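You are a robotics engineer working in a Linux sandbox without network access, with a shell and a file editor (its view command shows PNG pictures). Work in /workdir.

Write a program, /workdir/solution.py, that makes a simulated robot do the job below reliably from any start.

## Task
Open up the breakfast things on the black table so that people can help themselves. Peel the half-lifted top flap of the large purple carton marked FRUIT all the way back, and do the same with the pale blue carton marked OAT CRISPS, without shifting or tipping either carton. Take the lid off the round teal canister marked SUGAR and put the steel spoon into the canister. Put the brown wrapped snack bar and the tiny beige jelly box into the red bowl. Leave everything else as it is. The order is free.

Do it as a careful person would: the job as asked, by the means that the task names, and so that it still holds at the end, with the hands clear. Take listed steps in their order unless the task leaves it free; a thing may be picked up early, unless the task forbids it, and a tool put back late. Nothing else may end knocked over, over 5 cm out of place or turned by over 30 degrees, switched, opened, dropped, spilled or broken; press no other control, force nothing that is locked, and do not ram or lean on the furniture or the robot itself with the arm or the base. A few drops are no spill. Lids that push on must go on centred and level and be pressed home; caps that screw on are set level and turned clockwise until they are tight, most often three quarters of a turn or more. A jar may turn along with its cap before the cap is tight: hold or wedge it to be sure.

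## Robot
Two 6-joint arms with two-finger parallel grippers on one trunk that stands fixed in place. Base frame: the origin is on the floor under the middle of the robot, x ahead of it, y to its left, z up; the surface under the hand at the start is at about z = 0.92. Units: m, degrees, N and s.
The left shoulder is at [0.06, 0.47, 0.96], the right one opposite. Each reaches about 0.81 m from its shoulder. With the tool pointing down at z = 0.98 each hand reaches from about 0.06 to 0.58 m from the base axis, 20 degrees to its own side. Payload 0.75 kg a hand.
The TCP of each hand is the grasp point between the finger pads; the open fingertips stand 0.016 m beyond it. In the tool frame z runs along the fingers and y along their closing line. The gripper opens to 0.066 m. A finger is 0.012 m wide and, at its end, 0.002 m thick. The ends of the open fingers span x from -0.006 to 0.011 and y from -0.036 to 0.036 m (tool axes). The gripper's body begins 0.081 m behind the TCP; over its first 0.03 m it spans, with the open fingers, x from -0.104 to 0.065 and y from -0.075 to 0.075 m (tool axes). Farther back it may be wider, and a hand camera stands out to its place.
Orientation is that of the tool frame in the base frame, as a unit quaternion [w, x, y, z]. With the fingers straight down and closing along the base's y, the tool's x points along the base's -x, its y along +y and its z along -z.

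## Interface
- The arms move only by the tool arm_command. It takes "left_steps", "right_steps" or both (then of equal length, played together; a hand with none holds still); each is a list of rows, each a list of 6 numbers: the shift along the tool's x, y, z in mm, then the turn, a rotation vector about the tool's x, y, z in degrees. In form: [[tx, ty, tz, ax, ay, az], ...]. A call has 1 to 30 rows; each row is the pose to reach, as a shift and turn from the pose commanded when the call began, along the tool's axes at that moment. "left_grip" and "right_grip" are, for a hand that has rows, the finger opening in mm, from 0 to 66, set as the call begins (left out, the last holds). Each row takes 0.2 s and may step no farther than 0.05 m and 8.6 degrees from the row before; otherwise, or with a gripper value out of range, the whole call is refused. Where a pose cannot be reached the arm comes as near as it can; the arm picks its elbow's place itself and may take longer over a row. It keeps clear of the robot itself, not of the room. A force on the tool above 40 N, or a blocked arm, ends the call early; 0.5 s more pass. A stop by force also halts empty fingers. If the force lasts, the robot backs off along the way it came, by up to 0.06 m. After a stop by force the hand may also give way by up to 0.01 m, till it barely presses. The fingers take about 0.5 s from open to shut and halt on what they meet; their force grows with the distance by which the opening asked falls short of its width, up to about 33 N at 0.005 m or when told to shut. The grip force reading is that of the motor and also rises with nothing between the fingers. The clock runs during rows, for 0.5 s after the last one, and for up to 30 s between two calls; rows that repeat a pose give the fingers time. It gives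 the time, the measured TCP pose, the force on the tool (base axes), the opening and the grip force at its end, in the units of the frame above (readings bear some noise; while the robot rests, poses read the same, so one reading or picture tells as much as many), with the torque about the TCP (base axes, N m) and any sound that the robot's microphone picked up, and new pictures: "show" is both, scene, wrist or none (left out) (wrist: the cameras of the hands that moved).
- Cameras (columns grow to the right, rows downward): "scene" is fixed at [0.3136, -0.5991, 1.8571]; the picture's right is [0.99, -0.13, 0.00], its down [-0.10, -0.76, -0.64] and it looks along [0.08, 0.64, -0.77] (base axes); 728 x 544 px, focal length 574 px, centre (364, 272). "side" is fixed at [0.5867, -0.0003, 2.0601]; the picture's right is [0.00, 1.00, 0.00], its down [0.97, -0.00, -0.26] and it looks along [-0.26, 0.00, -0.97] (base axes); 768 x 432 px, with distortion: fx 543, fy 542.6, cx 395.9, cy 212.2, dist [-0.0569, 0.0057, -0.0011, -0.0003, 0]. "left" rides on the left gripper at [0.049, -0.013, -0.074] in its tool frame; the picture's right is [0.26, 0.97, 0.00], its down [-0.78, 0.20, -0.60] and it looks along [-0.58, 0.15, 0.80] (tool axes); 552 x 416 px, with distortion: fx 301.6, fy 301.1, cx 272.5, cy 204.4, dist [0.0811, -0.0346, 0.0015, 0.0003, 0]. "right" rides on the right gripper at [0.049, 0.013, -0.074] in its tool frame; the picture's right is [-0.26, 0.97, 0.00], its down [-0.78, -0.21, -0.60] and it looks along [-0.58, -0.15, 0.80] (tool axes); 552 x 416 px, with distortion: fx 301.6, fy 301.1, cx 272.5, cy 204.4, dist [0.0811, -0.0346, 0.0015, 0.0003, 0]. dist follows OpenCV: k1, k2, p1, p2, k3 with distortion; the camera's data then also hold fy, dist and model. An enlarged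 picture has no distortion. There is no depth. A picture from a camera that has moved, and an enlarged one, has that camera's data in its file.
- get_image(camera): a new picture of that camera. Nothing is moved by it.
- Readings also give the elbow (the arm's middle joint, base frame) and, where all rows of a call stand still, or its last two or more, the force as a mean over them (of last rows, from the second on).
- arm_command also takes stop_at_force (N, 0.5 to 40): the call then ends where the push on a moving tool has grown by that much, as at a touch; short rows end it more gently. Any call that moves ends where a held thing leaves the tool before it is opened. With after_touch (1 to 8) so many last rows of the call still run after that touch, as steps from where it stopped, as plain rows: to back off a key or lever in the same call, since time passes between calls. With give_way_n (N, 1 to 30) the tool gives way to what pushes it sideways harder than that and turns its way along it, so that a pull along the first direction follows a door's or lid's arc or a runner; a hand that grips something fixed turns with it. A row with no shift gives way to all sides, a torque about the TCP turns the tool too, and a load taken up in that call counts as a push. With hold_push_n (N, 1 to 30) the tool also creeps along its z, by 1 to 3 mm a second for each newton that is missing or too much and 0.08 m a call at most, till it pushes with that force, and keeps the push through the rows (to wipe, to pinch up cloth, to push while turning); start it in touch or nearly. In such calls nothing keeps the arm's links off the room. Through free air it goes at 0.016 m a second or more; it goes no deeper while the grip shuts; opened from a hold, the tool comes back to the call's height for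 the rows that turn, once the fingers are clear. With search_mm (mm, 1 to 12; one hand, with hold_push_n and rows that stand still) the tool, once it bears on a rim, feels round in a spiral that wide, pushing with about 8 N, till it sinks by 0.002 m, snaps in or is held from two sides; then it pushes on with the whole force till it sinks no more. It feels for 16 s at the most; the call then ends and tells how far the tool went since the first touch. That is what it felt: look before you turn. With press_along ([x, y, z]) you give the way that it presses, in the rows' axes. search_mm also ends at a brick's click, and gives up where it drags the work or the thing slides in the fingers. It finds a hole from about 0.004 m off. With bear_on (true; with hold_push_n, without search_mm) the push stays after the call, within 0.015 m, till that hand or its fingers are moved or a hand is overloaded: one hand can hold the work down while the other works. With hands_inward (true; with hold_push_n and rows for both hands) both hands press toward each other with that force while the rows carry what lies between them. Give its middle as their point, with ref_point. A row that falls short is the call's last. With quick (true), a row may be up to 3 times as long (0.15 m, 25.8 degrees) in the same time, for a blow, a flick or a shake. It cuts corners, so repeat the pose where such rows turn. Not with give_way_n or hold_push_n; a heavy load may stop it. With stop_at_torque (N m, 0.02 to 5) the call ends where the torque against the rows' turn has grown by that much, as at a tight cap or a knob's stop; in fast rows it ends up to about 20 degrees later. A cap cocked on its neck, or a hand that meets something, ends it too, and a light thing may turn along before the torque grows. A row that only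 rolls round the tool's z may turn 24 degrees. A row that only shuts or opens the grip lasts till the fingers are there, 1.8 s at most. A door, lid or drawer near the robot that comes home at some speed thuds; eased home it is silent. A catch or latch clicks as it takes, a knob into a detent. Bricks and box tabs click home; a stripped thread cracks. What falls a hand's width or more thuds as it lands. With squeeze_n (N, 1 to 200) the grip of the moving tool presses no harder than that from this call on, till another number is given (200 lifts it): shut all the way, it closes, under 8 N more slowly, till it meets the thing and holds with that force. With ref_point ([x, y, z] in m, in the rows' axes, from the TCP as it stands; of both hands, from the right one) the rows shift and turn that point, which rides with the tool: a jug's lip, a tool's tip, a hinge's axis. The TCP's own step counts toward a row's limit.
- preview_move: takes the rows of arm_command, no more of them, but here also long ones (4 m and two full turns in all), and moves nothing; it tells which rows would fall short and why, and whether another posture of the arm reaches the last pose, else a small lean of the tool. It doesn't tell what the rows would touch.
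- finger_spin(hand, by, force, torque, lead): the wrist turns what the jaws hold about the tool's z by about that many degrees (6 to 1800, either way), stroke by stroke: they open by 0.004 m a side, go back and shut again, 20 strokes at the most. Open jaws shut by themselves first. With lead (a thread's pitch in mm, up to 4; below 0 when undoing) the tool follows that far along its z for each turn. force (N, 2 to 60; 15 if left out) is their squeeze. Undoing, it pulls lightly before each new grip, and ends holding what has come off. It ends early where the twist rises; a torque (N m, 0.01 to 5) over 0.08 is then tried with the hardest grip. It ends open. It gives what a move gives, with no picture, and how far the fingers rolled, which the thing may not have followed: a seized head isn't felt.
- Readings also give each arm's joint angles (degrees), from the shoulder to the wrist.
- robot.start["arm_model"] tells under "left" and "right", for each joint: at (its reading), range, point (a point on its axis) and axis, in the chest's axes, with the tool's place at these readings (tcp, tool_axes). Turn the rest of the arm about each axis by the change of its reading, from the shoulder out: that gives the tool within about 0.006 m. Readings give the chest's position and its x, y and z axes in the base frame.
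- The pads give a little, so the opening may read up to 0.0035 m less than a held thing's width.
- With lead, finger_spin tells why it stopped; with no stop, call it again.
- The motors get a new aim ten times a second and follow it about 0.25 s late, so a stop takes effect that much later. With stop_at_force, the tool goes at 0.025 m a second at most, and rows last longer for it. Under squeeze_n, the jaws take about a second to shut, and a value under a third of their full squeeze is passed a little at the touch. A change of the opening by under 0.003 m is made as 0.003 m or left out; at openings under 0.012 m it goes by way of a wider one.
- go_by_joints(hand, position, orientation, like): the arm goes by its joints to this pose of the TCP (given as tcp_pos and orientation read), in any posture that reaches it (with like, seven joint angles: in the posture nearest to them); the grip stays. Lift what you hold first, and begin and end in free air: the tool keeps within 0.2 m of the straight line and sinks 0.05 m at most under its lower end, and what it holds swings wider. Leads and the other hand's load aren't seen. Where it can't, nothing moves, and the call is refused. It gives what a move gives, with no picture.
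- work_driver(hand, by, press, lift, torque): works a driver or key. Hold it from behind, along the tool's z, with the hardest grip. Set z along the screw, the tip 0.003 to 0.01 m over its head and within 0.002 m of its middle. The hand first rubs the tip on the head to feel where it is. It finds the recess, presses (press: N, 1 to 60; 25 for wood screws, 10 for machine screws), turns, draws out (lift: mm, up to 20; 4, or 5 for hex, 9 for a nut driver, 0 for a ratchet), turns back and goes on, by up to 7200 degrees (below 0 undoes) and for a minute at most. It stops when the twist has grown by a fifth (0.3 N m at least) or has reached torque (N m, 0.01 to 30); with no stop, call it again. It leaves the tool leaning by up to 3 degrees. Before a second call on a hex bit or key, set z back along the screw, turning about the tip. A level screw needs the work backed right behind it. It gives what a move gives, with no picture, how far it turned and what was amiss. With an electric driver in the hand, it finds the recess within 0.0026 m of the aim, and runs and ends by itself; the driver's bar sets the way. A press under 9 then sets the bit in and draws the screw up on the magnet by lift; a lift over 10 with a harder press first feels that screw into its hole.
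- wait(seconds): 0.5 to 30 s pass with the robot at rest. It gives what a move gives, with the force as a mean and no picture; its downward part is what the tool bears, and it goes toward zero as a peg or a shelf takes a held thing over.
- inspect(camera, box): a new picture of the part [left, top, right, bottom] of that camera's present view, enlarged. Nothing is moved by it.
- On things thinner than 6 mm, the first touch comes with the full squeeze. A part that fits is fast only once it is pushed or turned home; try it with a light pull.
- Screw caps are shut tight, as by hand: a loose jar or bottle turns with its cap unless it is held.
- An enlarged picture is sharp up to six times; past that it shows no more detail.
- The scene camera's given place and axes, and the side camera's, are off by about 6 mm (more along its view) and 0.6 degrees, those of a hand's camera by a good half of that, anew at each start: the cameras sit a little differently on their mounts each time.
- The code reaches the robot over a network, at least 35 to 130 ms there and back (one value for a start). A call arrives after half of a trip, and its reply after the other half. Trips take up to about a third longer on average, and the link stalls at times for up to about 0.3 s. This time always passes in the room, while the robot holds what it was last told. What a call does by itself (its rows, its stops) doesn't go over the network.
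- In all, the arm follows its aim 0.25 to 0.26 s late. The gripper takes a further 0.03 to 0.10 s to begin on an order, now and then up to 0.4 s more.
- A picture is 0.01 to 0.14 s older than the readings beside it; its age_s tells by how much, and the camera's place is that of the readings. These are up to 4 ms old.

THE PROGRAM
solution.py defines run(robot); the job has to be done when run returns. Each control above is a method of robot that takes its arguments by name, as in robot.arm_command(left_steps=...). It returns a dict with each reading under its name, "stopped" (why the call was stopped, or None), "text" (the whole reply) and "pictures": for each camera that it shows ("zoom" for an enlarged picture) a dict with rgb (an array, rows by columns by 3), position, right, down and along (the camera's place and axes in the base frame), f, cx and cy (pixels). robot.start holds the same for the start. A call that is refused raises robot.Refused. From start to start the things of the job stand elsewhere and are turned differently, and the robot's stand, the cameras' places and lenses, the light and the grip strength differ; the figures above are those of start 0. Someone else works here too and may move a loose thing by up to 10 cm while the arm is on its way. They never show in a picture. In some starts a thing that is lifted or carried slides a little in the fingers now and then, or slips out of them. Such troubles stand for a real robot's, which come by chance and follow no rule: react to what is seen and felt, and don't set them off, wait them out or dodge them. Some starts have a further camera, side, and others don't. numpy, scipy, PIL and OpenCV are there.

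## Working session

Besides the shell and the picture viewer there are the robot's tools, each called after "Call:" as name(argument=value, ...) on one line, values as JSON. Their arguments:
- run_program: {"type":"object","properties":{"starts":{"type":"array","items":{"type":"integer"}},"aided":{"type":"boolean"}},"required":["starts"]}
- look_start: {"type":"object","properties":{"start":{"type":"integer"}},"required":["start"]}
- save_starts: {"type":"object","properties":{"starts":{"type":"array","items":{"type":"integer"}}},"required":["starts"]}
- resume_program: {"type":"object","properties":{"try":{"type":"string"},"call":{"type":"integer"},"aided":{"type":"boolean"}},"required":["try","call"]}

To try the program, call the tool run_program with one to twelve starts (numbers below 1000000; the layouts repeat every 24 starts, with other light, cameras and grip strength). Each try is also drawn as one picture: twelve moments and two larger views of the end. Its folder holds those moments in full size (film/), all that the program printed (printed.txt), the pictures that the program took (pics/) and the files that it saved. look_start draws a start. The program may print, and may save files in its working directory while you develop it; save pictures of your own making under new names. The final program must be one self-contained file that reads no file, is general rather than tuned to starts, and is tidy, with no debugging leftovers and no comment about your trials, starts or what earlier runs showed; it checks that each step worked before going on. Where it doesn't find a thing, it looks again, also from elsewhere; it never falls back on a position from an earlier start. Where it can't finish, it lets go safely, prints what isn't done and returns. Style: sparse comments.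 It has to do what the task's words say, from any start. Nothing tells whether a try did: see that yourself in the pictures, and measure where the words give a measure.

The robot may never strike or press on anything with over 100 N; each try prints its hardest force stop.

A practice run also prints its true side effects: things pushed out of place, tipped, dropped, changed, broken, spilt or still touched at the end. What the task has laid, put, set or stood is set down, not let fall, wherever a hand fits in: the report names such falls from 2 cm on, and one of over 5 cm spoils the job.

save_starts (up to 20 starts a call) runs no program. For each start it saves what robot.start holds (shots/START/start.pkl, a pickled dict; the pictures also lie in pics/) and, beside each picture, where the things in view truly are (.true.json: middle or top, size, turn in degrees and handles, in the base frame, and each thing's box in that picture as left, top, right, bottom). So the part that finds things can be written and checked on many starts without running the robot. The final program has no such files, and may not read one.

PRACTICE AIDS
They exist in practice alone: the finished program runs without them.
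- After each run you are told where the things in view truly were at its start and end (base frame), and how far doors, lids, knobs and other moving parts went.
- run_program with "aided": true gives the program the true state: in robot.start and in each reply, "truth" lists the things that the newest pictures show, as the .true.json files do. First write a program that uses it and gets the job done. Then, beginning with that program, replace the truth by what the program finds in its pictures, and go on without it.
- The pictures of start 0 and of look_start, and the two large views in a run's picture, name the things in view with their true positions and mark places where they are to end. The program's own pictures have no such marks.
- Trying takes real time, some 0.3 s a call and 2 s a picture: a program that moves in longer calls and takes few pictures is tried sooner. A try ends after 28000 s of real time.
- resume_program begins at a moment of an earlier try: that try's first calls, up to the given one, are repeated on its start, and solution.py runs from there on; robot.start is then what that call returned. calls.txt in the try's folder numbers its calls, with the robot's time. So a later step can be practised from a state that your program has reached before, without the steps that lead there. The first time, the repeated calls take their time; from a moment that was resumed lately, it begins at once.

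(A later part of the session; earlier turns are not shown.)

```bash
cd /workdir && wc -l src/*.py && cat src/a_head.py src/b_things.py
```

```text
  100 src/a_head.py
  109 src/b_things.py
  162 src/c_view.py
  101 src/d_find.py
   52 src/e_kinematics.py
  251 src/f_arm.py
  185 src/g_world.py
  196 src/h_plan.py
  202 src/i_job.py
 1358 total
"""Open two cartons and the sugar canister, put the spoon in it, fill the red bowl."""
from copy import copy
from dataclasses import dataclass, replace
from itertools import product

import cv2
import numpy as np
from scipy import ndimage
from scipy.spatial.transform import Rotation

DEG = np.pi / 180
UP = np.array([0, 0, 1.0])
TABLE = 0.92
WORK_AREA = np.array([[0.24, -0.56], [0.78, 0.52]])


# ---------------------------------------------------------------- geometry

def rot(axis, angle):
    c, s = np.cos(angle), np.sin(angle)
    i, j = (axis + 1) % 3, (axis + 2) % 3
    m = np.eye(3)
    m[i, i], m[i, j], m[j, i], m[j, j] = c, -s, s, c
    return m


def turn(vector):
    return Rotation.from_rotvec(vector).as_matrix()


def turn_vector(matrix):
    return Rotation.from_matrix(matrix).as_rotvec()


def norm(v):
    return np.linalg.norm(v, axis=-1)


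def wrap(angle, period=2 * np.pi):
    return (angle + period / 2) % period - period / 2


def lathe(profile, n=32):
    a = np.linspace(0, 2 * np.pi, n, endpoint=False)
    return np.vstack([np.c_[r * np.cos(a), r * np.sin(a), np.full(n, z)] for r, z in profile])


def block(dx, dy, dz):
    return np.array(list(product((-dx / 2, dx / 2), (-dy / 2, dy / 2), (0, dz))))


def line_gap(points, corners):
    """Distance from each point to a line through these corners."""
    start, along = corners[:-1], np.diff(corners, axis=0)
    offset = points[:, None] - start
    share = np.clip((offset * along).sum(2) / (along ** 2).sum(1), 0, 1)
    return norm(offset - share[..., None] * along).min(1)


def in_work_area(pos, margin=0.0):
    return ((pos[..., :2] > WORK_AREA[0] - margin) & (pos[..., :2] < WORK_AREA[1] + margin)).all(-1)


def table_grid(cell, margin):
    (x0, y0), (x1, y1) = WORK_AREA + [[-margin], [margin]]
    y, x = np.meshgrid(np.arange(y0, y1, cell), np.arange(x0, x1, cell))
    return np.stack([x, y, np.full_like(x, TABLE)], -1)


def climb(score, start, steps, levels=5):
    """Pattern search for a maximum."""
    x, steps = np.array(start, float), np.diag(steps)
    best = score(x)
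    for _ in range(levels):
        for _ in range(20):
            before = best
            for step in (*steps, *-steps):
                value = score(x + step)
                if value > best:
                    x, best = x + step, value
            if best == before:
                break
        steps = steps / 2
    return x, best


def cheapest(options, extra):
    """Of (cost, item) pairs the item, or None, for which cost + extra(item) is least, and that sum."""
    best, total = None, np.inf
    for cost, item in sorted(options, key=lambda option: option[0]):
        if cost >= total:
            break
        cost += extra(item)
        if cost < total:
            best, total = item, cost
    return best, total


def squeeze_cost(gap, least, plenty=0.025):
    return np.inf if gap < least else max(0, plenty - gap) * 30


# ---------------------------------------------------------------- the things

CARTONS = ('fruit', 'oat')
SIZES = {'fruit': (0.053, 0.235, 0.191), 'oat': (0.049, 0.186, 0.198), 'bar': (0.125, 0.034, 0.021),
         'jelly': (0.054, 0.029, 0.050), 'spoon': (0.189, 0.039, 0.018)}
FLAP_AJAR, FLAP_OPEN, FLAP_TAB = 40 * DEG, 170 * DEG, 0.014
# Round things as radius against height; the spoon as height and half width along its length.
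PROFILES = {'canister': np.array([(0, 0), (0.053, 0), (0.053, 0.135)]),
            'lid': np.array([(0.0555, 0), (0.0555, 0.015), (0.048, 0.0205), (0.025, 0.025), (0, 0.0265)]),
            'bowl': np.array([(0, 0), (0.03, 0), (0.041, 0.005), (0.057, 0.02), (0.067, 0.04), (0.073, 0.047), (0.073, 0.05)])}
KNOB = np.array([(0.005, 0.032), (0.0105, 0.037), (0.0105, 0.041), (0.008, 0.044)])
LID_SEAT = 0.121
SPOON = np.array([(-0.094, 0.002, 0.0055), (-0.07, 0.003, 0.0055), (-0.026, 0.008, 0.004), (0.025, 0.016, 0.0025)])
SHAPES = {name: lathe(profile) for name, profile in PROFILES.items()}
SHAPES.update(
    knob=lathe(KNOB, 16), rim=lathe(PROFILES['canister'][-1:]),
    belly=lathe(PROFILES['bowl'][:-2]), lip=lathe(PROFILES['bowl'][-2:]),
    scoop=lathe([(1, 0.012), (0.5, 0.002)], 16) * [0.031, 0.0195, 1] + [0.0635, 0, 0],
    stem=np.array([(x, side * half, z) for x, z, half in SPOON for side in (-1, 1)]),
    bar=np.vstack([block(0.084, 0.024, 0.021), block(0.09, 0.034, 0.011) + UP * 0.005, block(0.125, 0.03, 0) + UP * 0.0105]))
COLOUR = {'bowl': 'red', 'canister': 'teal', 'fruit': 'purple', 'oat': 'pale blue', 'lid': 'teal',
          'bar': 'brown', 'jelly': 'beige', 'spoon': 'steel'}


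@dataclass
class Thing:
    """A thing with the middle of its foot at pos. A carton's flap is hinged along its +x side."""
    name: str
    pos: np.ndarray
    yaw: float = 0.0
    size: tuple = ()
    flap: float = FLAP_AJAR
    covered: bool = True
    inside: str = ''
    quality: float = 0.0
    seen: float = 0.0

    def world(self, points):
        return np.asarray(points) @ rot(2, self.yaw).T + self.pos

    def local(self, points):
        return (points - self.pos) @ rot(2, self.yaw)

    def shifted(self, change):
        x, y, yaw, flap = change
        return replace(self, pos=self.pos + [x, y, 0], yaw=self.yaw + yaw, flap=self.flap + flap)

    def near(self, other):
        return norm(self.pos - other.pos) < 0.012 and abs(wrap(self.yaw - other.yaw)) < 10 * DEG and self.size == other.size

    def flap_section(self):
        """Hinge, free edge and edge of the tuck tab, as x and z."""
        width, _, height = self.size
        c, s = np.cos(self.flap), np.sin(self.flap)
        return np.cumsum([(width / 2, height), (-width * c, width * s), (-FLAP_TAB * s, -FLAP_TAB * c)], axis=0)

    def shells(self):
        """Convex pieces that together give the thing's outline."""
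        if self.name in CARTONS:
            flap = [(x, side * self.size[1] / 2, z) for x, z in self.flap_section() for side in (-1, 1)]
            return [block(*self.size), np.array(flap)]
        if self.name == 'jelly':
            return [block(*self.size)]
        if self.name == 'canister' and self.covered:
            return [SHAPES['canister'], SHAPES['lid'] + UP * LID_SEAT]
        pieces = {'bowl': ('belly', 'lip'), 'spoon': ('scoop', 'stem')}
        return [SHAPES[piece] for piece in pieces.get(self.name, [self.name])]

    def details(self, eye):
        """Outlines that show inside the thing's own from this point of its frame."""
        if self.name in CARTONS and eye[0] < -0.06:
            return [block(*self.size)[:4]]
        if self.name == 'canister':
            return [SHAPES['knob'] + UP * LID_SEAT if self.covered else SHAPES['rim']]
        return [SHAPES['knob']] * (self.name == 'lid')

    def outline(self):
        return self.world(np.vstack(self.shells()))

    def patches(self):
        """Convex patches of colour as (points, colour, weight); a weight of -1 cuts a hole."""
        colour = COLOUR[self.name]
        if self.name == 'spoon':
            return [(self.world(shell), colour, weight) for shell, weight in zip(self.shells(), (1, 2))]
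        if self.name in CARTONS and self.flap > 2 * FLAP_AJAR:
            return [(self.world(block(*self.size)), colour, 1)]
        patches = [(self.outline(), colour, 1)]
        if self.name == 'canister' and not self.covered:
            patches.append((self.world(SHAPES['rim']), colour, -1))
        if self.name == 'lid':
            patches.append((self.world(SHAPES['knob']), 'brown', 3))
        return patches

    def gap(self, points):
        """Distance from each point to the thing."""
        x, y, z = self.local(points).T
        if self.name in PROFILES:
            section = np.c_[np.hypot(x, y), z]
            gap = line_gap(section, PROFILES[self.name]) - 0.002
            if self.name == 'canister' and self.covered:
                gap = np.minimum(gap, replace(self, name='lid', pos=self.pos + UP * LID_SEAT).gap(points))
            return np.minimum(gap, norm(section - [0, 0.036]) - 0.011) if self.name == 'lid' else gap
        beyond = np.c_[abs(x), abs(y), z] - np.multiply(self.size, [0.5, 0.5, 1])
        gap = norm(np.maximum(beyond, 0)) + np.minimum(beyond.max(1), 0)
        if self.name in CARTONS:
            gap = np.minimum(gap, np.hypot(line_gap(np.c_[x, z], self.flap_section()), np.maximum(beyond[:, 1], 0)))
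        return gap
```

```bash
cd /workdir && cat src/c_view.py src/d_find.py
```

```text
# ---------------------------------------------------------------- pictures

# Hue range in degrees, saturation range, and least brightness as a multiple of the table's.
COLOURS = {'purple': (245, 300, 0.17, 1, 0.4), 'pale blue': (165, 225, 0.1, 0.38, 1.1),
           'teal': (165, 200, 0.38, 1, 0.5), 'red': (-15, 11, 0.3, 1, 0.6), 'brown': (12, 42, 0.28, 1, 0.6),
           'beige': (12, 55, 0.1, 0.42, 1.5)}


class View:
    """A picture without distortion, with its camera and its colour classes."""

    def __init__(self, picture):
        self.origin = np.array(picture['position'], float)
        self.axes = np.array([picture['right'], picture['down'], picture['along']], float)
        self.focal = np.array([picture['f'], picture.get('fy', picture['f'])])
        self.centre = np.array([picture['cx'], picture['cy']])
        rgb = np.asarray(picture['rgb'], np.float32)
        self.shape = rgb.shape[:2]
        self.hidden = np.zeros(self.shape, bool)
        if picture.get('dist') is not None:
            k = np.vstack([np.c_[np.diag(self.focal), self.centre], UP])
            maps = cv2.initUndistortRectifyMap(k, np.array(picture['dist'], float), None, k, self.shape[::-1], cv2.CV_32FC1)
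            self.hidden = cv2.remap(np.ones(self.shape, np.float32), *maps, cv2.INTER_LINEAR) < 0.99
            rgb = cv2.remap(rgb, *maps, cv2.INTER_LINEAR, borderMode=cv2.BORDER_REPLICATE)
        self.rgb = cv2.GaussianBlur(rgb, (0, 0), 0.7)
        self.tone = np.sqrt(self.rgb)
        self.masks = {}

    def depth(self, points):
        return (points - self.origin) @ self.axes[2]

    def pixel_size(self, point):
        return max(norm(point - self.origin), 0.1) / self.focal[0]

    def project(self, points):
        q = (points - self.origin) @ self.axes.T
        return np.clip(q[..., :2] / np.maximum(q[..., 2:], 0.01) * self.focal + self.centre, -9000, 9000)

    def on_plane(self, pixel, z):
        ray = np.append((np.asarray(pixel) - self.centre) / self.focal, 1) @ self.axes
        return self.origin + ray * (z - self.origin[2]) / min(ray[2], -1e-3)

    def sample(self, image, pixels, outside=0):
        u, v = (np.atleast_2d(pixels[..., k]).astype(np.float32) for k in (0, 1))
        return cv2.remap(np.asarray(image, np.float32), u, v, cv2.INTER_LINEAR, borderValue=(outside,) * 3)

    def hull(self, points):
        return cv2.convexHull(np.int32(self.project(points) * 16))[:, 0]

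    def region(self, points, grow=0.0):
        """Mask of the convex hull of the points, grown by a length in metres."""
        mask = np.zeros(self.shape, np.uint8)
        if self.depth(points).max() > 0.02:
            hull = self.hull(points)
            cv2.fillConvexPoly(mask, hull, 1, shift=4)
            if grow:
                cv2.polylines(mask, [hull], True, 1, int(2 * grow / self.pixel_size(points.mean(0))) + 1, shift=4)
        return mask > 0

    def silhouette(self, thing, grow=0.0):
        return np.any([self.region(thing.world(shell), grow) for shell in thing.shells()], axis=0)

    def total(self, image, points):
        hull = self.hull(points)
        low = np.clip(hull.min(0) // 16, 0, self.shape[::-1])
        high = np.clip(hull.max(0) // 16 + 2, 0, self.shape[::-1])
        if (high <= low).any() or self.depth(points[0]) < 0.02:
            return 0.0
        mask = np.zeros((high - low)[::-1], np.uint8)
        cv2.fillConvexPoly(mask, np.int32(hull - low * 16), 1, shift=4)
        return float((image[low[1]:high[1], low[0]:high[0]] * mask).sum())

    def hide_balls(self, centres, radii):
        mask = self.hidden.astype(np.uint8)
        for pixel, depth, radius in zip(self.project(centres), self.depth(centres), radii):
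            if depth > 0.05:
                cv2.circle(mask, tuple(np.int32(pixel)), int(radius * self.focal[0] / depth), 1, -1)
        self.hidden = mask > 0

    def classify(self):
        """Balance the colours on the table top and sort the pixels into classes."""
        self.table = self.region(block(0.74, 1.1, 0) + [0.62, -0.1, TABLE])
        pixels = self.rgb[self.table & ~self.hidden]
        pixels = pixels[(np.ptp(pixels, axis=1) < 0.25 * pixels.max(1)) & (pixels.max(1) < 125)]
        grey = np.median(pixels, 0) if len(pixels) > 3000 else np.array([68, 65, 61.0])
        glare = np.clip((self.rgb.max(2, keepdims=True) - 225) / 25, 0, 1)
        gain = grey.mean() / grey * (1 - glare) + glare
        self.balanced = np.float32(self.rgb * gain / np.clip(grey.mean(), 55, 75))
        hue, sat, val = cv2.split(cv2.cvtColor(self.balanced, cv2.COLOR_RGB2HSV))
        for name, (h0, h1, s0, s1, v0) in COLOURS.items():
            self.masks[name] = ((hue - h0) % 360 < h1 - h0) & (sat > s0) & (sat <= s1) & (val > v0)
        self.masks['beige'] |= (sat < 0.2) & (val > 2.4) & ~self.masks['pale blue']
        self.masks['bare'] = (sat * np.minimum(val, 1) < 0.13) & (val < 2.1)

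    def contrast(self):
        """How far each pixel departs from its surroundings, where 1 is a clear departure."""
        if 'contrast' not in self.masks:
            shrink = min(1, (self.origin[2] - TABLE) * 1.1 / self.focal[0] / 0.0025)
            small = cv2.resize(np.uint8(np.clip(self.balanced * 60, 0, 255)), None, fx=shrink, fy=shrink, interpolation=cv2.INTER_AREA)
            around = cv2.resize(cv2.medianBlur(small, 23), self.shape[::-1]) / np.float32(60)
            change = np.log((self.balanced + 0.3) / (around + 0.3))
            light = change.mean(2)
            self.masks['contrast'] = np.maximum(light / 0.2, -light / 0.35) + norm(change - light[..., None]) / 0.12
        return self.masks['contrast']

    def evidence(self, colour):
        """Per pixel: +1 for a thing of this colour, -1 against it."""
        if colour == 'steel':
            return np.minimum(self.contrast(), 1) * 2 - 1
        weight = np.where(self.masks['bare'], -1, -0.3).astype(np.float32)
        if colour in ('purple', 'pale blue'):
            weight[self.masks['beige'] | self.masks['brown']] = 0.3
        if colour == 'pale blue':
            weight[self.masks['purple'] | self.masks['teal']] = -0.6
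        if colour == 'beige':
            weight[self.masks['red']] = -1
        weight[self.masks[colour]] = 1
        if colour == 'pale blue':
            weight[~self.table & self.masks[colour]] = 0.2
        return weight

    def edges(self, pixels, normals, reach):
        """The offset along each normal to the clearest edge nearby, and whether there is one."""
        steps = np.arange(-reach - 0.75, reach + 0.8, 0.25)
        lines = pixels[:, None] + normals[:, None] * steps[:, None]
        tangents = normals[:, None, ::-1] * [1, -1]
        profile = sum(self.sample(self.tone, lines + k * tangents) for k in (-2, 0, 2)) / 3
        slope, steps = norm(profile[:, 6:] - profile[:, :-6]), steps[3:-3]
        k = (np.minimum(slope, 1 + slope / 4) * np.exp(-0.5 * (steps / reach) ** 2)).argmax(1)
        return steps[k], (slope.max(1) > 0.3) & (abs(steps[k]) < reach)

    def contour(self, thing, hidden):
        """Points on the thing's visible outlines, as a mix of its corners, and their normals in the picture."""
        shells = [thing.world(shell) for shell in thing.shells()]
        pieces = shells + [thing.world(detail) for detail in thing.details(thing.local(self.origin))]
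        corners = np.vstack(pieces)
        mixes, normals, first = [np.zeros((0, len(corners)))], [np.zeros((0, 2))], 0
        for number, piece in enumerate(pieces):
            first += len(piece)
            if self.depth(piece).min() < 0.02:
                continue
            order = cv2.convexHull(np.float32(self.project(piece)), returnPoints=False)[:, 0] + first - len(piece)
            after = np.roll(order, -1)
            sides = self.project(corners[after]) - self.project(corners[order])
            length = np.r_[0, np.cumsum(norm(sides))]
            at = np.arange(2, length[-1], max(5, length[-1] / 200))
            k = np.searchsorted(length, at) - 1
            share = (at - length[k]) / norm(sides)[k]
            mix = np.zeros((len(at), len(corners)))
            mix[range(len(at)), order[k]], mix[range(len(at)), after[k]] = 1 - share, share
            normal = sides[k, ::-1] * [1, -1] / norm(sides)[k, None]
            covered = hidden
            if number < len(shells):
                covered = np.any([hidden] + [self.region(other) for other in shells if other is not piece], axis=0)
            if len(at):
                pixels = self.project(mix @ corners)
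                free = self.sample(covered, pixels + 3 * normal, 1)[0] + self.sample(hidden, pixels - 3 * normal, 1)[0] < 0.1
                mixes.append(mix[free])
                normals.append(normal[free])
        return np.vstack(mixes), np.vstack(normals)


class Search:
    """Fits the silhouette of one thing to the colours in some views, leaving out their hidden pixels."""

    def __init__(self, thing, views, hidden, within=9.0):
        self.thing, self.views, self.hidden, self.within = thing, views, hidden, within
        self.colour = COLOUR[thing.name]
        self.weights = [{colour: view.evidence(colour) * ~mask for _, colour, _ in thing.patches()}
                        for view, mask in zip(views, hidden)]
        self.turns = thing.name in ('bar', 'jelly', 'spoon')

    def at(self, x):
        return replace(self.thing, pos=np.array([x[0], x[1], self.thing.pos[2]]), yaw=x[2] if self.turns else self.thing.yaw)

    def allowed(self, pos, margin=0.0):
        return in_work_area(pos, margin) & (norm(pos[..., :2] - self.thing.pos[:2]) < self.within + margin)

    def score(self, x):
        thing = self.at(x)
        return sum(weight * view.total(weights[colour], points) * view.pixel_size(thing.pos) ** 1.5
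                   for points, colour, weight in thing.patches() for view, weights in zip(self.views, self.weights))

    def refine(self, pos, yaw, levels=4):
        n = 3 if self.turns else 2
        return climb(self.score, [pos[0], pos[1], yaw][:n], [0.008, 0.008, 0.12][:n], levels)

    def marks(self, thing):
        """For each view: how well the thing fills its silhouette without spilling over, and the share of it in sight."""
        patches = [(points, weight) for points, colour, weight in thing.patches() if colour == self.colour]
        marks = np.zeros((len(self.views), 2))
        for mark, view, weights, hidden in zip(marks, self.views, self.weights, self.hidden):
            inside, core, wider = np.zeros((3, *view.shape), bool)
            area = 0
            for points, weight in patches:
                inside = inside | view.region(points) if weight > 0 else inside & ~view.region(points)
                core |= view.region(points, 0.005)
                wider |= view.region(points, 0.014)
                area += np.sign(weight) * cv2.contourArea(view.hull(points)) / 256
            seen, rim = inside & ~hidden, wider & ~core & ~hidden
            if seen.sum() > 40 and rim.sum() > 10:
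                fill = np.clip(weights[self.colour][seen] * 0.8 + 0.4, 0, 1).mean()
                spill = np.clip(weights[self.colour][rim] * 1.4 - 0.4, 0, 1).mean()
                mark[:] = fill - spill, min(1, seen.sum() / max(area, 1))
        return marks

    def judge(self, x):
        thing = self.at(x)
        quality, share = self.marks(thing).T
        weight = share ** 2 / [view.pixel_size(thing.pos) for view in self.views]
        return replace(thing, quality=quality @ weight / max(weight.sum(), 1e-9), seen=share.max())

    def blob_seeds(self, view, weight):
        mask = cv2.morphologyEx(np.uint8(weight > 0.9), cv2.MORPH_OPEN, np.ones((2, 2)))
        _, _, stats, middles = cv2.connectedComponentsWithStats(cv2.morphologyEx(mask, cv2.MORPH_CLOSE, np.ones((5, 5))))
        height = (TABLE + self.thing.outline()[:, 2].max()) / 2
        found = []
        for k in 1 + np.argsort(-stats[1:, cv2.CC_STAT_AREA])[:30]:
            pos = view.on_plane(middles[k], height)
            if stats[k, cv2.CC_STAT_AREA] * view.pixel_size(pos) ** 2 > 2.5e-4 and self.allowed(pos, 0.05):
                found.append(pos)
        return [(pos, yaw * DEG) for pos in found[:5] for yaw in ((0, 60, 120) if self.turns else (0,))]

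    def spoon_seeds(self, cell=0.002):
        """Matched filter on the table plane: contrast along the spoon and none beside it."""
        plane = table_grid(cell, 0.1) + UP * 0.008
        flat = sum(view.sample(weights[self.colour], view.project(plane)) * (view.depth(plane) > 0.02)
                   for view, weights in zip(self.views, self.weights))
        found = []
        for yaw in np.arange(0, 360, 6) * DEG:
            kernel = np.zeros((121, 121), np.float32)
            for points, _, weight in replace(self.thing, pos=np.zeros(3), yaw=yaw).patches():
                hull = cv2.convexHull(np.int32((points[:, 1::-1] / cell + 60) * 16))
                kernel += weight * cv2.fillConvexPoly(np.zeros(kernel.shape, np.uint8), hull, 1, shift=4)
            gap = ndimage.distance_transform_edt(kernel == 0)
            beside = (gap > 2) & (gap < 7)
            response = cv2.filter2D(flat, -1, kernel / kernel.sum() - beside / np.float32(beside.sum()))
            response[~self.allowed(plane)] = -9
            k = np.unravel_index(response.argmax(), response.shape)
            found.append((response[k], plane[k], yaw))
        return [seed[1:] for seed in sorted(found, key=lambda seed: -seed[0])[:8]]

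    def nearby(self):
        return self.judge(self.refine(self.thing.pos, self.thing.yaw)[0])

    def anywhere(self):
        if self.thing.name == 'spoon':
            seeds = self.spoon_seeds()
        else:
            seeds = [seed for view, weights in zip(self.views, self.weights) for seed in self.blob_seeds(view, weights[self.colour])]
        seeds = sorted(seeds, key=lambda seed: -self.score([*seed[0][:2], seed[1]]))[:24]
        distinct = []
        for x, _ in sorted((self.refine(*seed, 2) for seed in seeds), key=lambda fit: -fit[1]):
            if self.allowed(x) and all(norm(x[:2] - other[:2]) > 0.03 for other in distinct):
                distinct.append(x)
        fits = [self.judge(self.refine(x, x[-1])[0]) for x in distinct[:4]]
        return max(fits, key=merit, default=replace(self.thing, quality=0, seen=0))


def merit(fit):
    return fit.quality * min(1, fit.seen / 0.7) ** 0.5
```

```bash
cd /workdir && cat src/e_kinematics.py src/f_arm.py
```

```text
# ---------------------------------------------------------------- the arms

UPPER_ARM, FOREARM, HAND = 0.3059, 0.300, 0.1998
JOINT_RANGE = np.array([[-170, -85, 22, -160, 14, -168], [170, 77, 150, 160, 121, 168]]) * DEG
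WIDE, TIP_X, TIP_Z = 0.066, 0.0032, 0.016


def pointing(azimuth, pitch, roll=0.0):
    """Tool axes that point along an azimuth and below the level by a pitch."""
    return rot(2, azimuth) @ rot(1, np.pi / 2 + pitch) @ rot(2, roll)


def poses_between(start, end, steps):
    spin = turn_vector(end[1] @ start[1].T)
    return [(start[0] + share * (end[0] - start[0]), turn(share * spin) @ start[1]) for share in np.linspace(0, 1, steps + 1)]


def forward(shoulder, q):
    """TCP, tool axes, elbow and wrist at these joint angles."""
    upper, fore = rot(2, q[0]) @ rot(1, q[1]), rot(2, q[0]) @ rot(1, q[1] + q[2])
    axes = fore @ rot(2, q[3]) @ rot(1, q[4]) @ rot(2, q[5])
    elbow = shoulder + UPPER_ARM * upper[:, 2]
    wrist = elbow + FOREARM * fore[:, 2]
    return wrist + HAND * axes[:, 2], axes, elbow, wrist


def inverse(shoulder, pos, axes):
    v = pos - HAND * axes[:, 2] - shoulder
    bend = np.arccos(np.clip((v @ v - UPPER_ARM ** 2 - FOREARM ** 2) / (2 * UPPER_ARM * FOREARM), -1, 1))
    waist = np.arctan2(v[1], v[0])
    lean = np.arctan2(norm(v[:2]), v[2]) - np.arctan2(FOREARM * np.sin(bend), UPPER_ARM + FOREARM * np.cos(bend))
    m = (rot(2, waist) @ rot(1, lean + bend)).T @ axes
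    return np.array([waist, lean, bend, np.arctan2(m[1, 2], m[0, 2]), np.arccos(np.clip(m[2, 2], -1, 1)),
                     np.arctan2(m[2, 1], -m[2, 0])])


def finger(opening, side, depths=np.arange(7) * 0.012):
    """Points along the four long edges of one finger, in the tool frame, by their depth behind its tip."""
    return np.array([[TIP_X + sign * (0.0048 + flare * d), side * (opening / 2 + y + splay * d), TIP_Z - d]
                     for d in depths for sign in (-1, 1) for flare, y, splay in ((0.348, 0, 0.094), (0.21, 0.0027, 0.41))])


def hand_balls(opening):
    """The gripper as rows of x, y, z and radius in the tool frame."""
    fingers = np.vstack([finger(opening, -1), finger(opening, 1)])
    body = [[0, y, -0.085, 0.026] for y in (-0.055, -0.028, 0, 0.028, 0.055)]
    body += [[0.053, y, -0.084, 0.018] for y in (-0.015, 0.015)]
    body += [[0.035, 0, -0.105, 0.022], [-0.008, 0, -0.118, 0.035], [-0.05, 0, -0.125, 0.02],
             [-0.088, 0, -0.118, 0.034], [0, 0, -0.16, 0.032], [0, 0, -0.2, 0.038]]
    return np.vstack([np.c_[fingers, np.zeros(len(fingers))], body])


class Setback(Exception):
    """A step did not go as planned and has to be begun again."""


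class FixedCamera:
    spread = np.r_[[0.6 * DEG] * 3, [0.008] * 3]
    drift = np.zeros(6)

    def __init__(self, name):
        self.name, self.error = name, np.zeros(6)

    def reading(self, view):
        return view.origin, view.axes

    def place(self, reading, error):
        return reading[0] + error[3:], reading[1] @ turn(error[:3]).T


class Arm:
    """An arm with its camera. Poses and joint angles are true ones: readings corrected by six offsets and a shift."""
    spread = np.r_[np.array([1, 0.5, 0.5, 3, 2, 2.5]) * DEG, 0.003, 0.004, 0.003]
    drift = np.r_[np.array([0.03, 0.03, 0.03, 0.1, 0.1, 0.1]) * DEG, [0.0004] * 3]

    def __init__(self, robot, name, things):
        start = robot.start
        self.robot, self.name, self.things = robot, name, things
        self.shoulder = np.add(start['chest position'], start['arm_model'][name]['point'][1])
        self.side = np.sign(self.shoulder[1])
        self.error, self.load = np.zeros(9), None
        self.note(start)
        self.home = self.read
        pos, axes = forward(self.shoulder, self.read)[:2]
        view = View(start['pictures'][name])
        self.lens, self.lens_axes, self.lens_error = (view.origin - pos) @ axes, view.axes @ axes, np.zeros(3)
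        view.origin, view.axes = self.lens, self.lens_axes
        for side in (-1, 1):
            view.hidden |= view.region(finger(WIDE, side), 0.003)
        self.window = view

    def note(self, reply):
        w, *xyz = reply[f'{self.name}_orientation']
        self.read = inverse(self.shoulder, np.array(reply[f'{self.name}_tcp_pos']), Rotation.from_quat([*xyz, w]).as_matrix())
        self.opening, self.squeeze = reply[f'{self.name}_opening'], reply[f'{self.name}_grasp_force']

    def base(self, error=None):
        error = self.error if error is None else error
        return error[6:] + forward(self.shoulder, self.home)[0] - forward(0, self.home + error[:6])[0]

    @property
    def joints(self):
        return self.read + self.error[:6]

    @property
    def pose(self):
        return forward(self.base(), self.joints)[:2]

    def reading(self, view):
        axes = view.axes.T @ self.lens_axes
        return inverse(self.shoulder, view.origin - axes @ self.lens, axes)

    def place(self, reading, error):
        pos, axes = forward(self.base(error), reading + error[:6])[:2]
        return pos + axes @ (self.lens + self.lens_error), self.lens_axes @ axes.T

    def find_lens(self, views):
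        """Find where the camera sits on the hand from the edges of the open fingers."""
        view, tone = self.window, np.mean([each.tone for each in views], axis=0)
        lines = []
        for side in (-1, 1):
            corners = finger(WIDE, side, (0, 0.032, 0.045))
            lines += [np.linspace(corners[a], corners[b], 14)[1:-1] for a, b in ((8, 0), (0, 2), (3, 7))]
        points = np.vstack(lines)
        along = np.repeat([np.subtract(*view.project(line[[0, -1]])) for line in lines], 12, axis=0)
        across = along[:, ::-1] * [1, -1] / norm(along)[:, None]
        for step, blur in ((0.0015, 2.5), (0.0002, 0.7)):
            soft = cv2.GaussianBlur(tone, (0, 0), blur)
            shifts = self.lens_error + step * np.array(list(product(range(-7, 8), repeat=3)))
            pixels = view.project(points - shifts[:, None])
            slope = norm(view.sample(soft, pixels + across * (blur + 0.5)) - view.sample(soft, pixels - across * (blur + 0.5)))
            self.lens_error = shifts[np.sqrt(slope).mean(1).argmax()]

    def balls(self, q, hand=None, base=None):
        """Centres and radii of balls that fill the arm, its hand and its load."""
        hand = self.hand() if hand is None else hand
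        base = self.base() if base is None else base
        pos, axes, elbow, wrist = forward(base, q)
        share = np.arange(1, 9)[:, None] / 8
        links = np.vstack([base + share * (elbow - base), elbow + share * (wrist - elbow)])
        return np.vstack([hand[:, :3] @ axes.T + pos, links]), np.r_[hand[:, 3], np.full(len(links), 0.04)]

    def hand(self):
        load = [] if self.load is None else [np.c_[self.load, np.zeros(len(self.load))]]
        return np.vstack([hand_balls(self.opening), *load])

    def solve(self, pos, axes):
        """Joint angles for this pose, or None if it is out of reach."""
        q = inverse(self.base(), pos, axes)
        read = q - self.error[:6]
        return q if ((read > JOINT_RANGE[0]) & (read < JOINT_RANGE[1])).all() else None

    def clearance(self, path, hand=None, touch=()):
        """The least gap along a path of joint angles. Fingers and load may touch the things named, or the table."""
        if any(q is None for q in path):
            return -1.0
        hand, base = self.hand() if hand is None else hand, self.base()
        points, radii = (np.concatenate(part) for part in zip(*(self.balls(q, hand, base) for q in path)))
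        near = points[:, 2] < TABLE + 0.36
        points, radii = points[near], radii[near]
        x, y, z = points.T
        gaps = {name: thing.gap(points) for name, thing in self.things.items()}
        gaps.update(table=np.where(x > 0.2, z - TABLE, 1), clutter=np.maximum(y - WORK_AREA[0, 1], z - TABLE - 0.17))
        return min((gap - radii)[(radii > 0) | (name not in touch)].min(initial=0.08) for name, gap in gaps.items())

    def room(self, poses, hand=None, touch=()):
        return self.clearance([self.solve(*pose) for pose in poses], hand, touch)

    def sight(self, pos, axes, points, skip):
        """The share of the points that the camera would see from this pose, past the open fingers and the things."""
        local = (points - pos) @ axes
        seen = (self.window.sample(self.window.hidden, self.window.project(local), 1)[0] < 0.5) & (self.window.depth(local) > 0.05)
        rays = np.linspace(points, pos + axes @ self.lens, 16)[1:].reshape(-1, 3)
        for name, thing in self.things.items():
            if name not in skip:
                seen &= (thing.gap(rays) > 0.004).reshape(15, -1).all(0)
        return seen.mean()

    def vantage(self, points, choices, skip=(), ranges=(0.22, 0.29, 0.36)):
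        """The posture with the best view of the points, among choices of tool axes that are given with a cost."""
        middle, options = (points.min(0) + points.max(0)) / 2, []
        for (cost, axes), distance, slant in product(choices, ranges, (0.25, 0.45)):
            pos = middle - axes @ (self.lens + distance * np.array([-slant, 0.1 * self.side, 1]) / np.hypot(1, slant))
            q = self.solve(pos, axes)
            if q is not None:
                options.append((cost + distance + 0.03 * norm(q - self.joints), (pos, axes)))
        pose, _ = cheapest(options, lambda pose: 2 - 2 * self.sight(*pose, points, skip) if self.room([pose]) > 0.03 else np.inf)
        if pose is None:
            raise Setback(f'no place to look from for the {self.name} arm')
        return self.solve(*pose)

    def bearing(self, point):
        return np.arctan2(*(point - self.shoulder)[1::-1])

    def play(self, path, rest=1, grip=None, **options):
        """One call through these joint angles. The rows count from the measured pose, which makes up for the sag."""
        pos0, axes0 = forward(self.shoulder, self.read)[:2]
        poses = [forward(self.shoulder, q - self.error[:6]) for q in path]
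        rows = [np.r_[(pos - pos0) @ axes0 * 1000, turn_vector(axes0.T @ axes) / DEG].tolist() for pos, axes, *_ in poses]
        options[f'{self.name}_steps'] = rows + rows[-1:] * rest
        if grip is not None:
            options[f'{self.name}_grip'] = float(np.clip(grip, 0, WIDE) * 1000)
        reply = self.robot.arm_command(**options)
        self.note(reply)
        if reply['stopped']:
            raise Setback(f'the {self.name} arm was stopped: {reply["stopped"]}')

    def sweep(self, between, stride, **options):
        """Follow between(share), which leads from the present joint angles to the goal, in rows of a safe length."""
        for _ in range(8):
            way = between()
            poses = [forward(0, way(share)) for share in np.linspace(0, 1, 25)]
            rows = int(24 * max(max(norm(a[0] - b[0]) / stride, norm(turn_vector(a[1].T @ b[1])) / (6.8 * DEG))
                                for a, b in zip(poses, poses[1:]))) + 1
            self.play([way(k / rows) for k in range(1, min(rows, 17) + 1)], **options)
            if rows <= 17:
                return

    def swing(self, goal, **options):
        def between():
            start = self.joints
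            return lambda share: start + share * (goal - start)
        self.sweep(between, 0.045 if self.load is None else 0.03, **options)

    def line(self, goal, goal_axes=None, stride=0.025, **options):
        goal_axes = self.pose[1] if goal_axes is None else goal_axes

        def between():
            (pos, axes), base = self.pose, self.base()
            spin = turn_vector(goal_axes @ axes.T)
            return lambda share: inverse(base, pos + share * (goal - pos), turn(share * spin) @ axes)
        self.sweep(between, stride, **options)

    def glide(self, start, end, step, lag=1.0):
        """Go from pose to pose in short calls, which make up for the joints' lag. Returns the way left if held back."""
        way = end[0] - start[0]
        for number, pose in enumerate(poses_between(start, end, int(norm(way) / step) + 1)[1:]):
            self.line(*pose, stride=step * 0.6)
            if number > 1 and (pose[0] - self.pose[0]) @ way > lag * norm(way):
                return norm(end[0] - self.pose[0])
        return 0.0

    def settle(self, pose, within):
        for _ in range(3):
            if norm(self.pose[0] - pose[0]) > within:
                self.line(*pose)

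    def grip(self, opening, **options):
        self.play([self.joints], rest=4, grip=opening, **options)

    def pinch(self, width, force):
        """Shut the fingers by small steps, so that they never press much harder than this."""
        for opening in np.arange(width + 0.004, width - 0.015, -0.0031):
            self.grip(opening, squeeze_n=force * 1.5)
            if self.squeeze > force * 0.7:
                return

    def withdraw(self):
        pos, axes = self.pose
        moves = [(UP - axes[:, 2]) * 0.036, UP * 0.01 - axes[:, 2] * 0.055, UP * 0.06, UP * 0.03]
        ways = [poses_between((pos, axes), (pos + move, axes), 3)[1:] for move in moves]
        gaps = [self.room(way) + self.room(way[-1:]) for way in ways]
        if self.room([(pos, axes)]) < 0.03 and max(gaps) > -1:
            self.line(*ways[np.argmax(gaps)][-1], stride=0.012)

    def raised(self, q):
        """Some postures above this one."""
        pos, axes = forward(self.base(), q)[:2]
        lifts = [(0, 0.06), (0, 0.13), (0.06, 0.06), (0.07, 0.16), (0.14, 0.12), (0.14, 0.24)]
        back = (self.shoulder - pos) * [1, 1, 0] / norm((self.shoulder - pos)[:2])
        found = [self.solve(pos + back * away + UP * rise, axes) for away, rise in lifts]
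        return [each for each in found if each is not None]

    def route(self, goal):
        """The postures on the shortest way to the goal that keeps clear of the things."""
        start, hand = self.joints, self.hand()
        high = [(start + goal) / 2 * [1, 0, 0, 0, 1, 1] + [0, lean, bend, 0, 0, 0] for lean, bend in ((-0.3, 1.2), (-0.1, 0.8))]
        routes = [[start, *first, *middle, *last, goal] for first in [[]] + [[q] for q in self.raised(start)]
                  for middle in [[]] + [[q] for q in high] for last in [[]] + [[q] for q in self.raised(goal)]]
        routes.sort(key=lambda route: sum(0.1 + norm(step * [3, 3, 2, 1, 1, 0.5]) for step in np.diff(route, axis=0)))
        needs = [min(0.035, self.clearance([q], hand) - 0.003) for q in (start, goal)]
        legs = {}

        def spare(a, b):
            key = a.tobytes() + b.tobytes()
            if key not in legs:
                need = min(needs[0] if a is start else 0.035, needs[1] if b is goal else 0.035)
                legs[key] = self.clearance(np.linspace(a, b, int(norm(b - a) / 0.06) + 3), hand) - need
            return legs[key]

        for slack in (0, 0.015):
            for route in routes:
                if all(spare(a, b) > -slack for a, b in zip(route, route[1:])):
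                    return route[1:]
        raise Setback(f'no clear way for the {self.name} arm')

    def travel(self, goal, **options):
        if goal is None:
            raise Setback(f'a pose is out of reach of the {self.name} arm')
        for q in self.route(goal):
            self.swing(q, **options)
```

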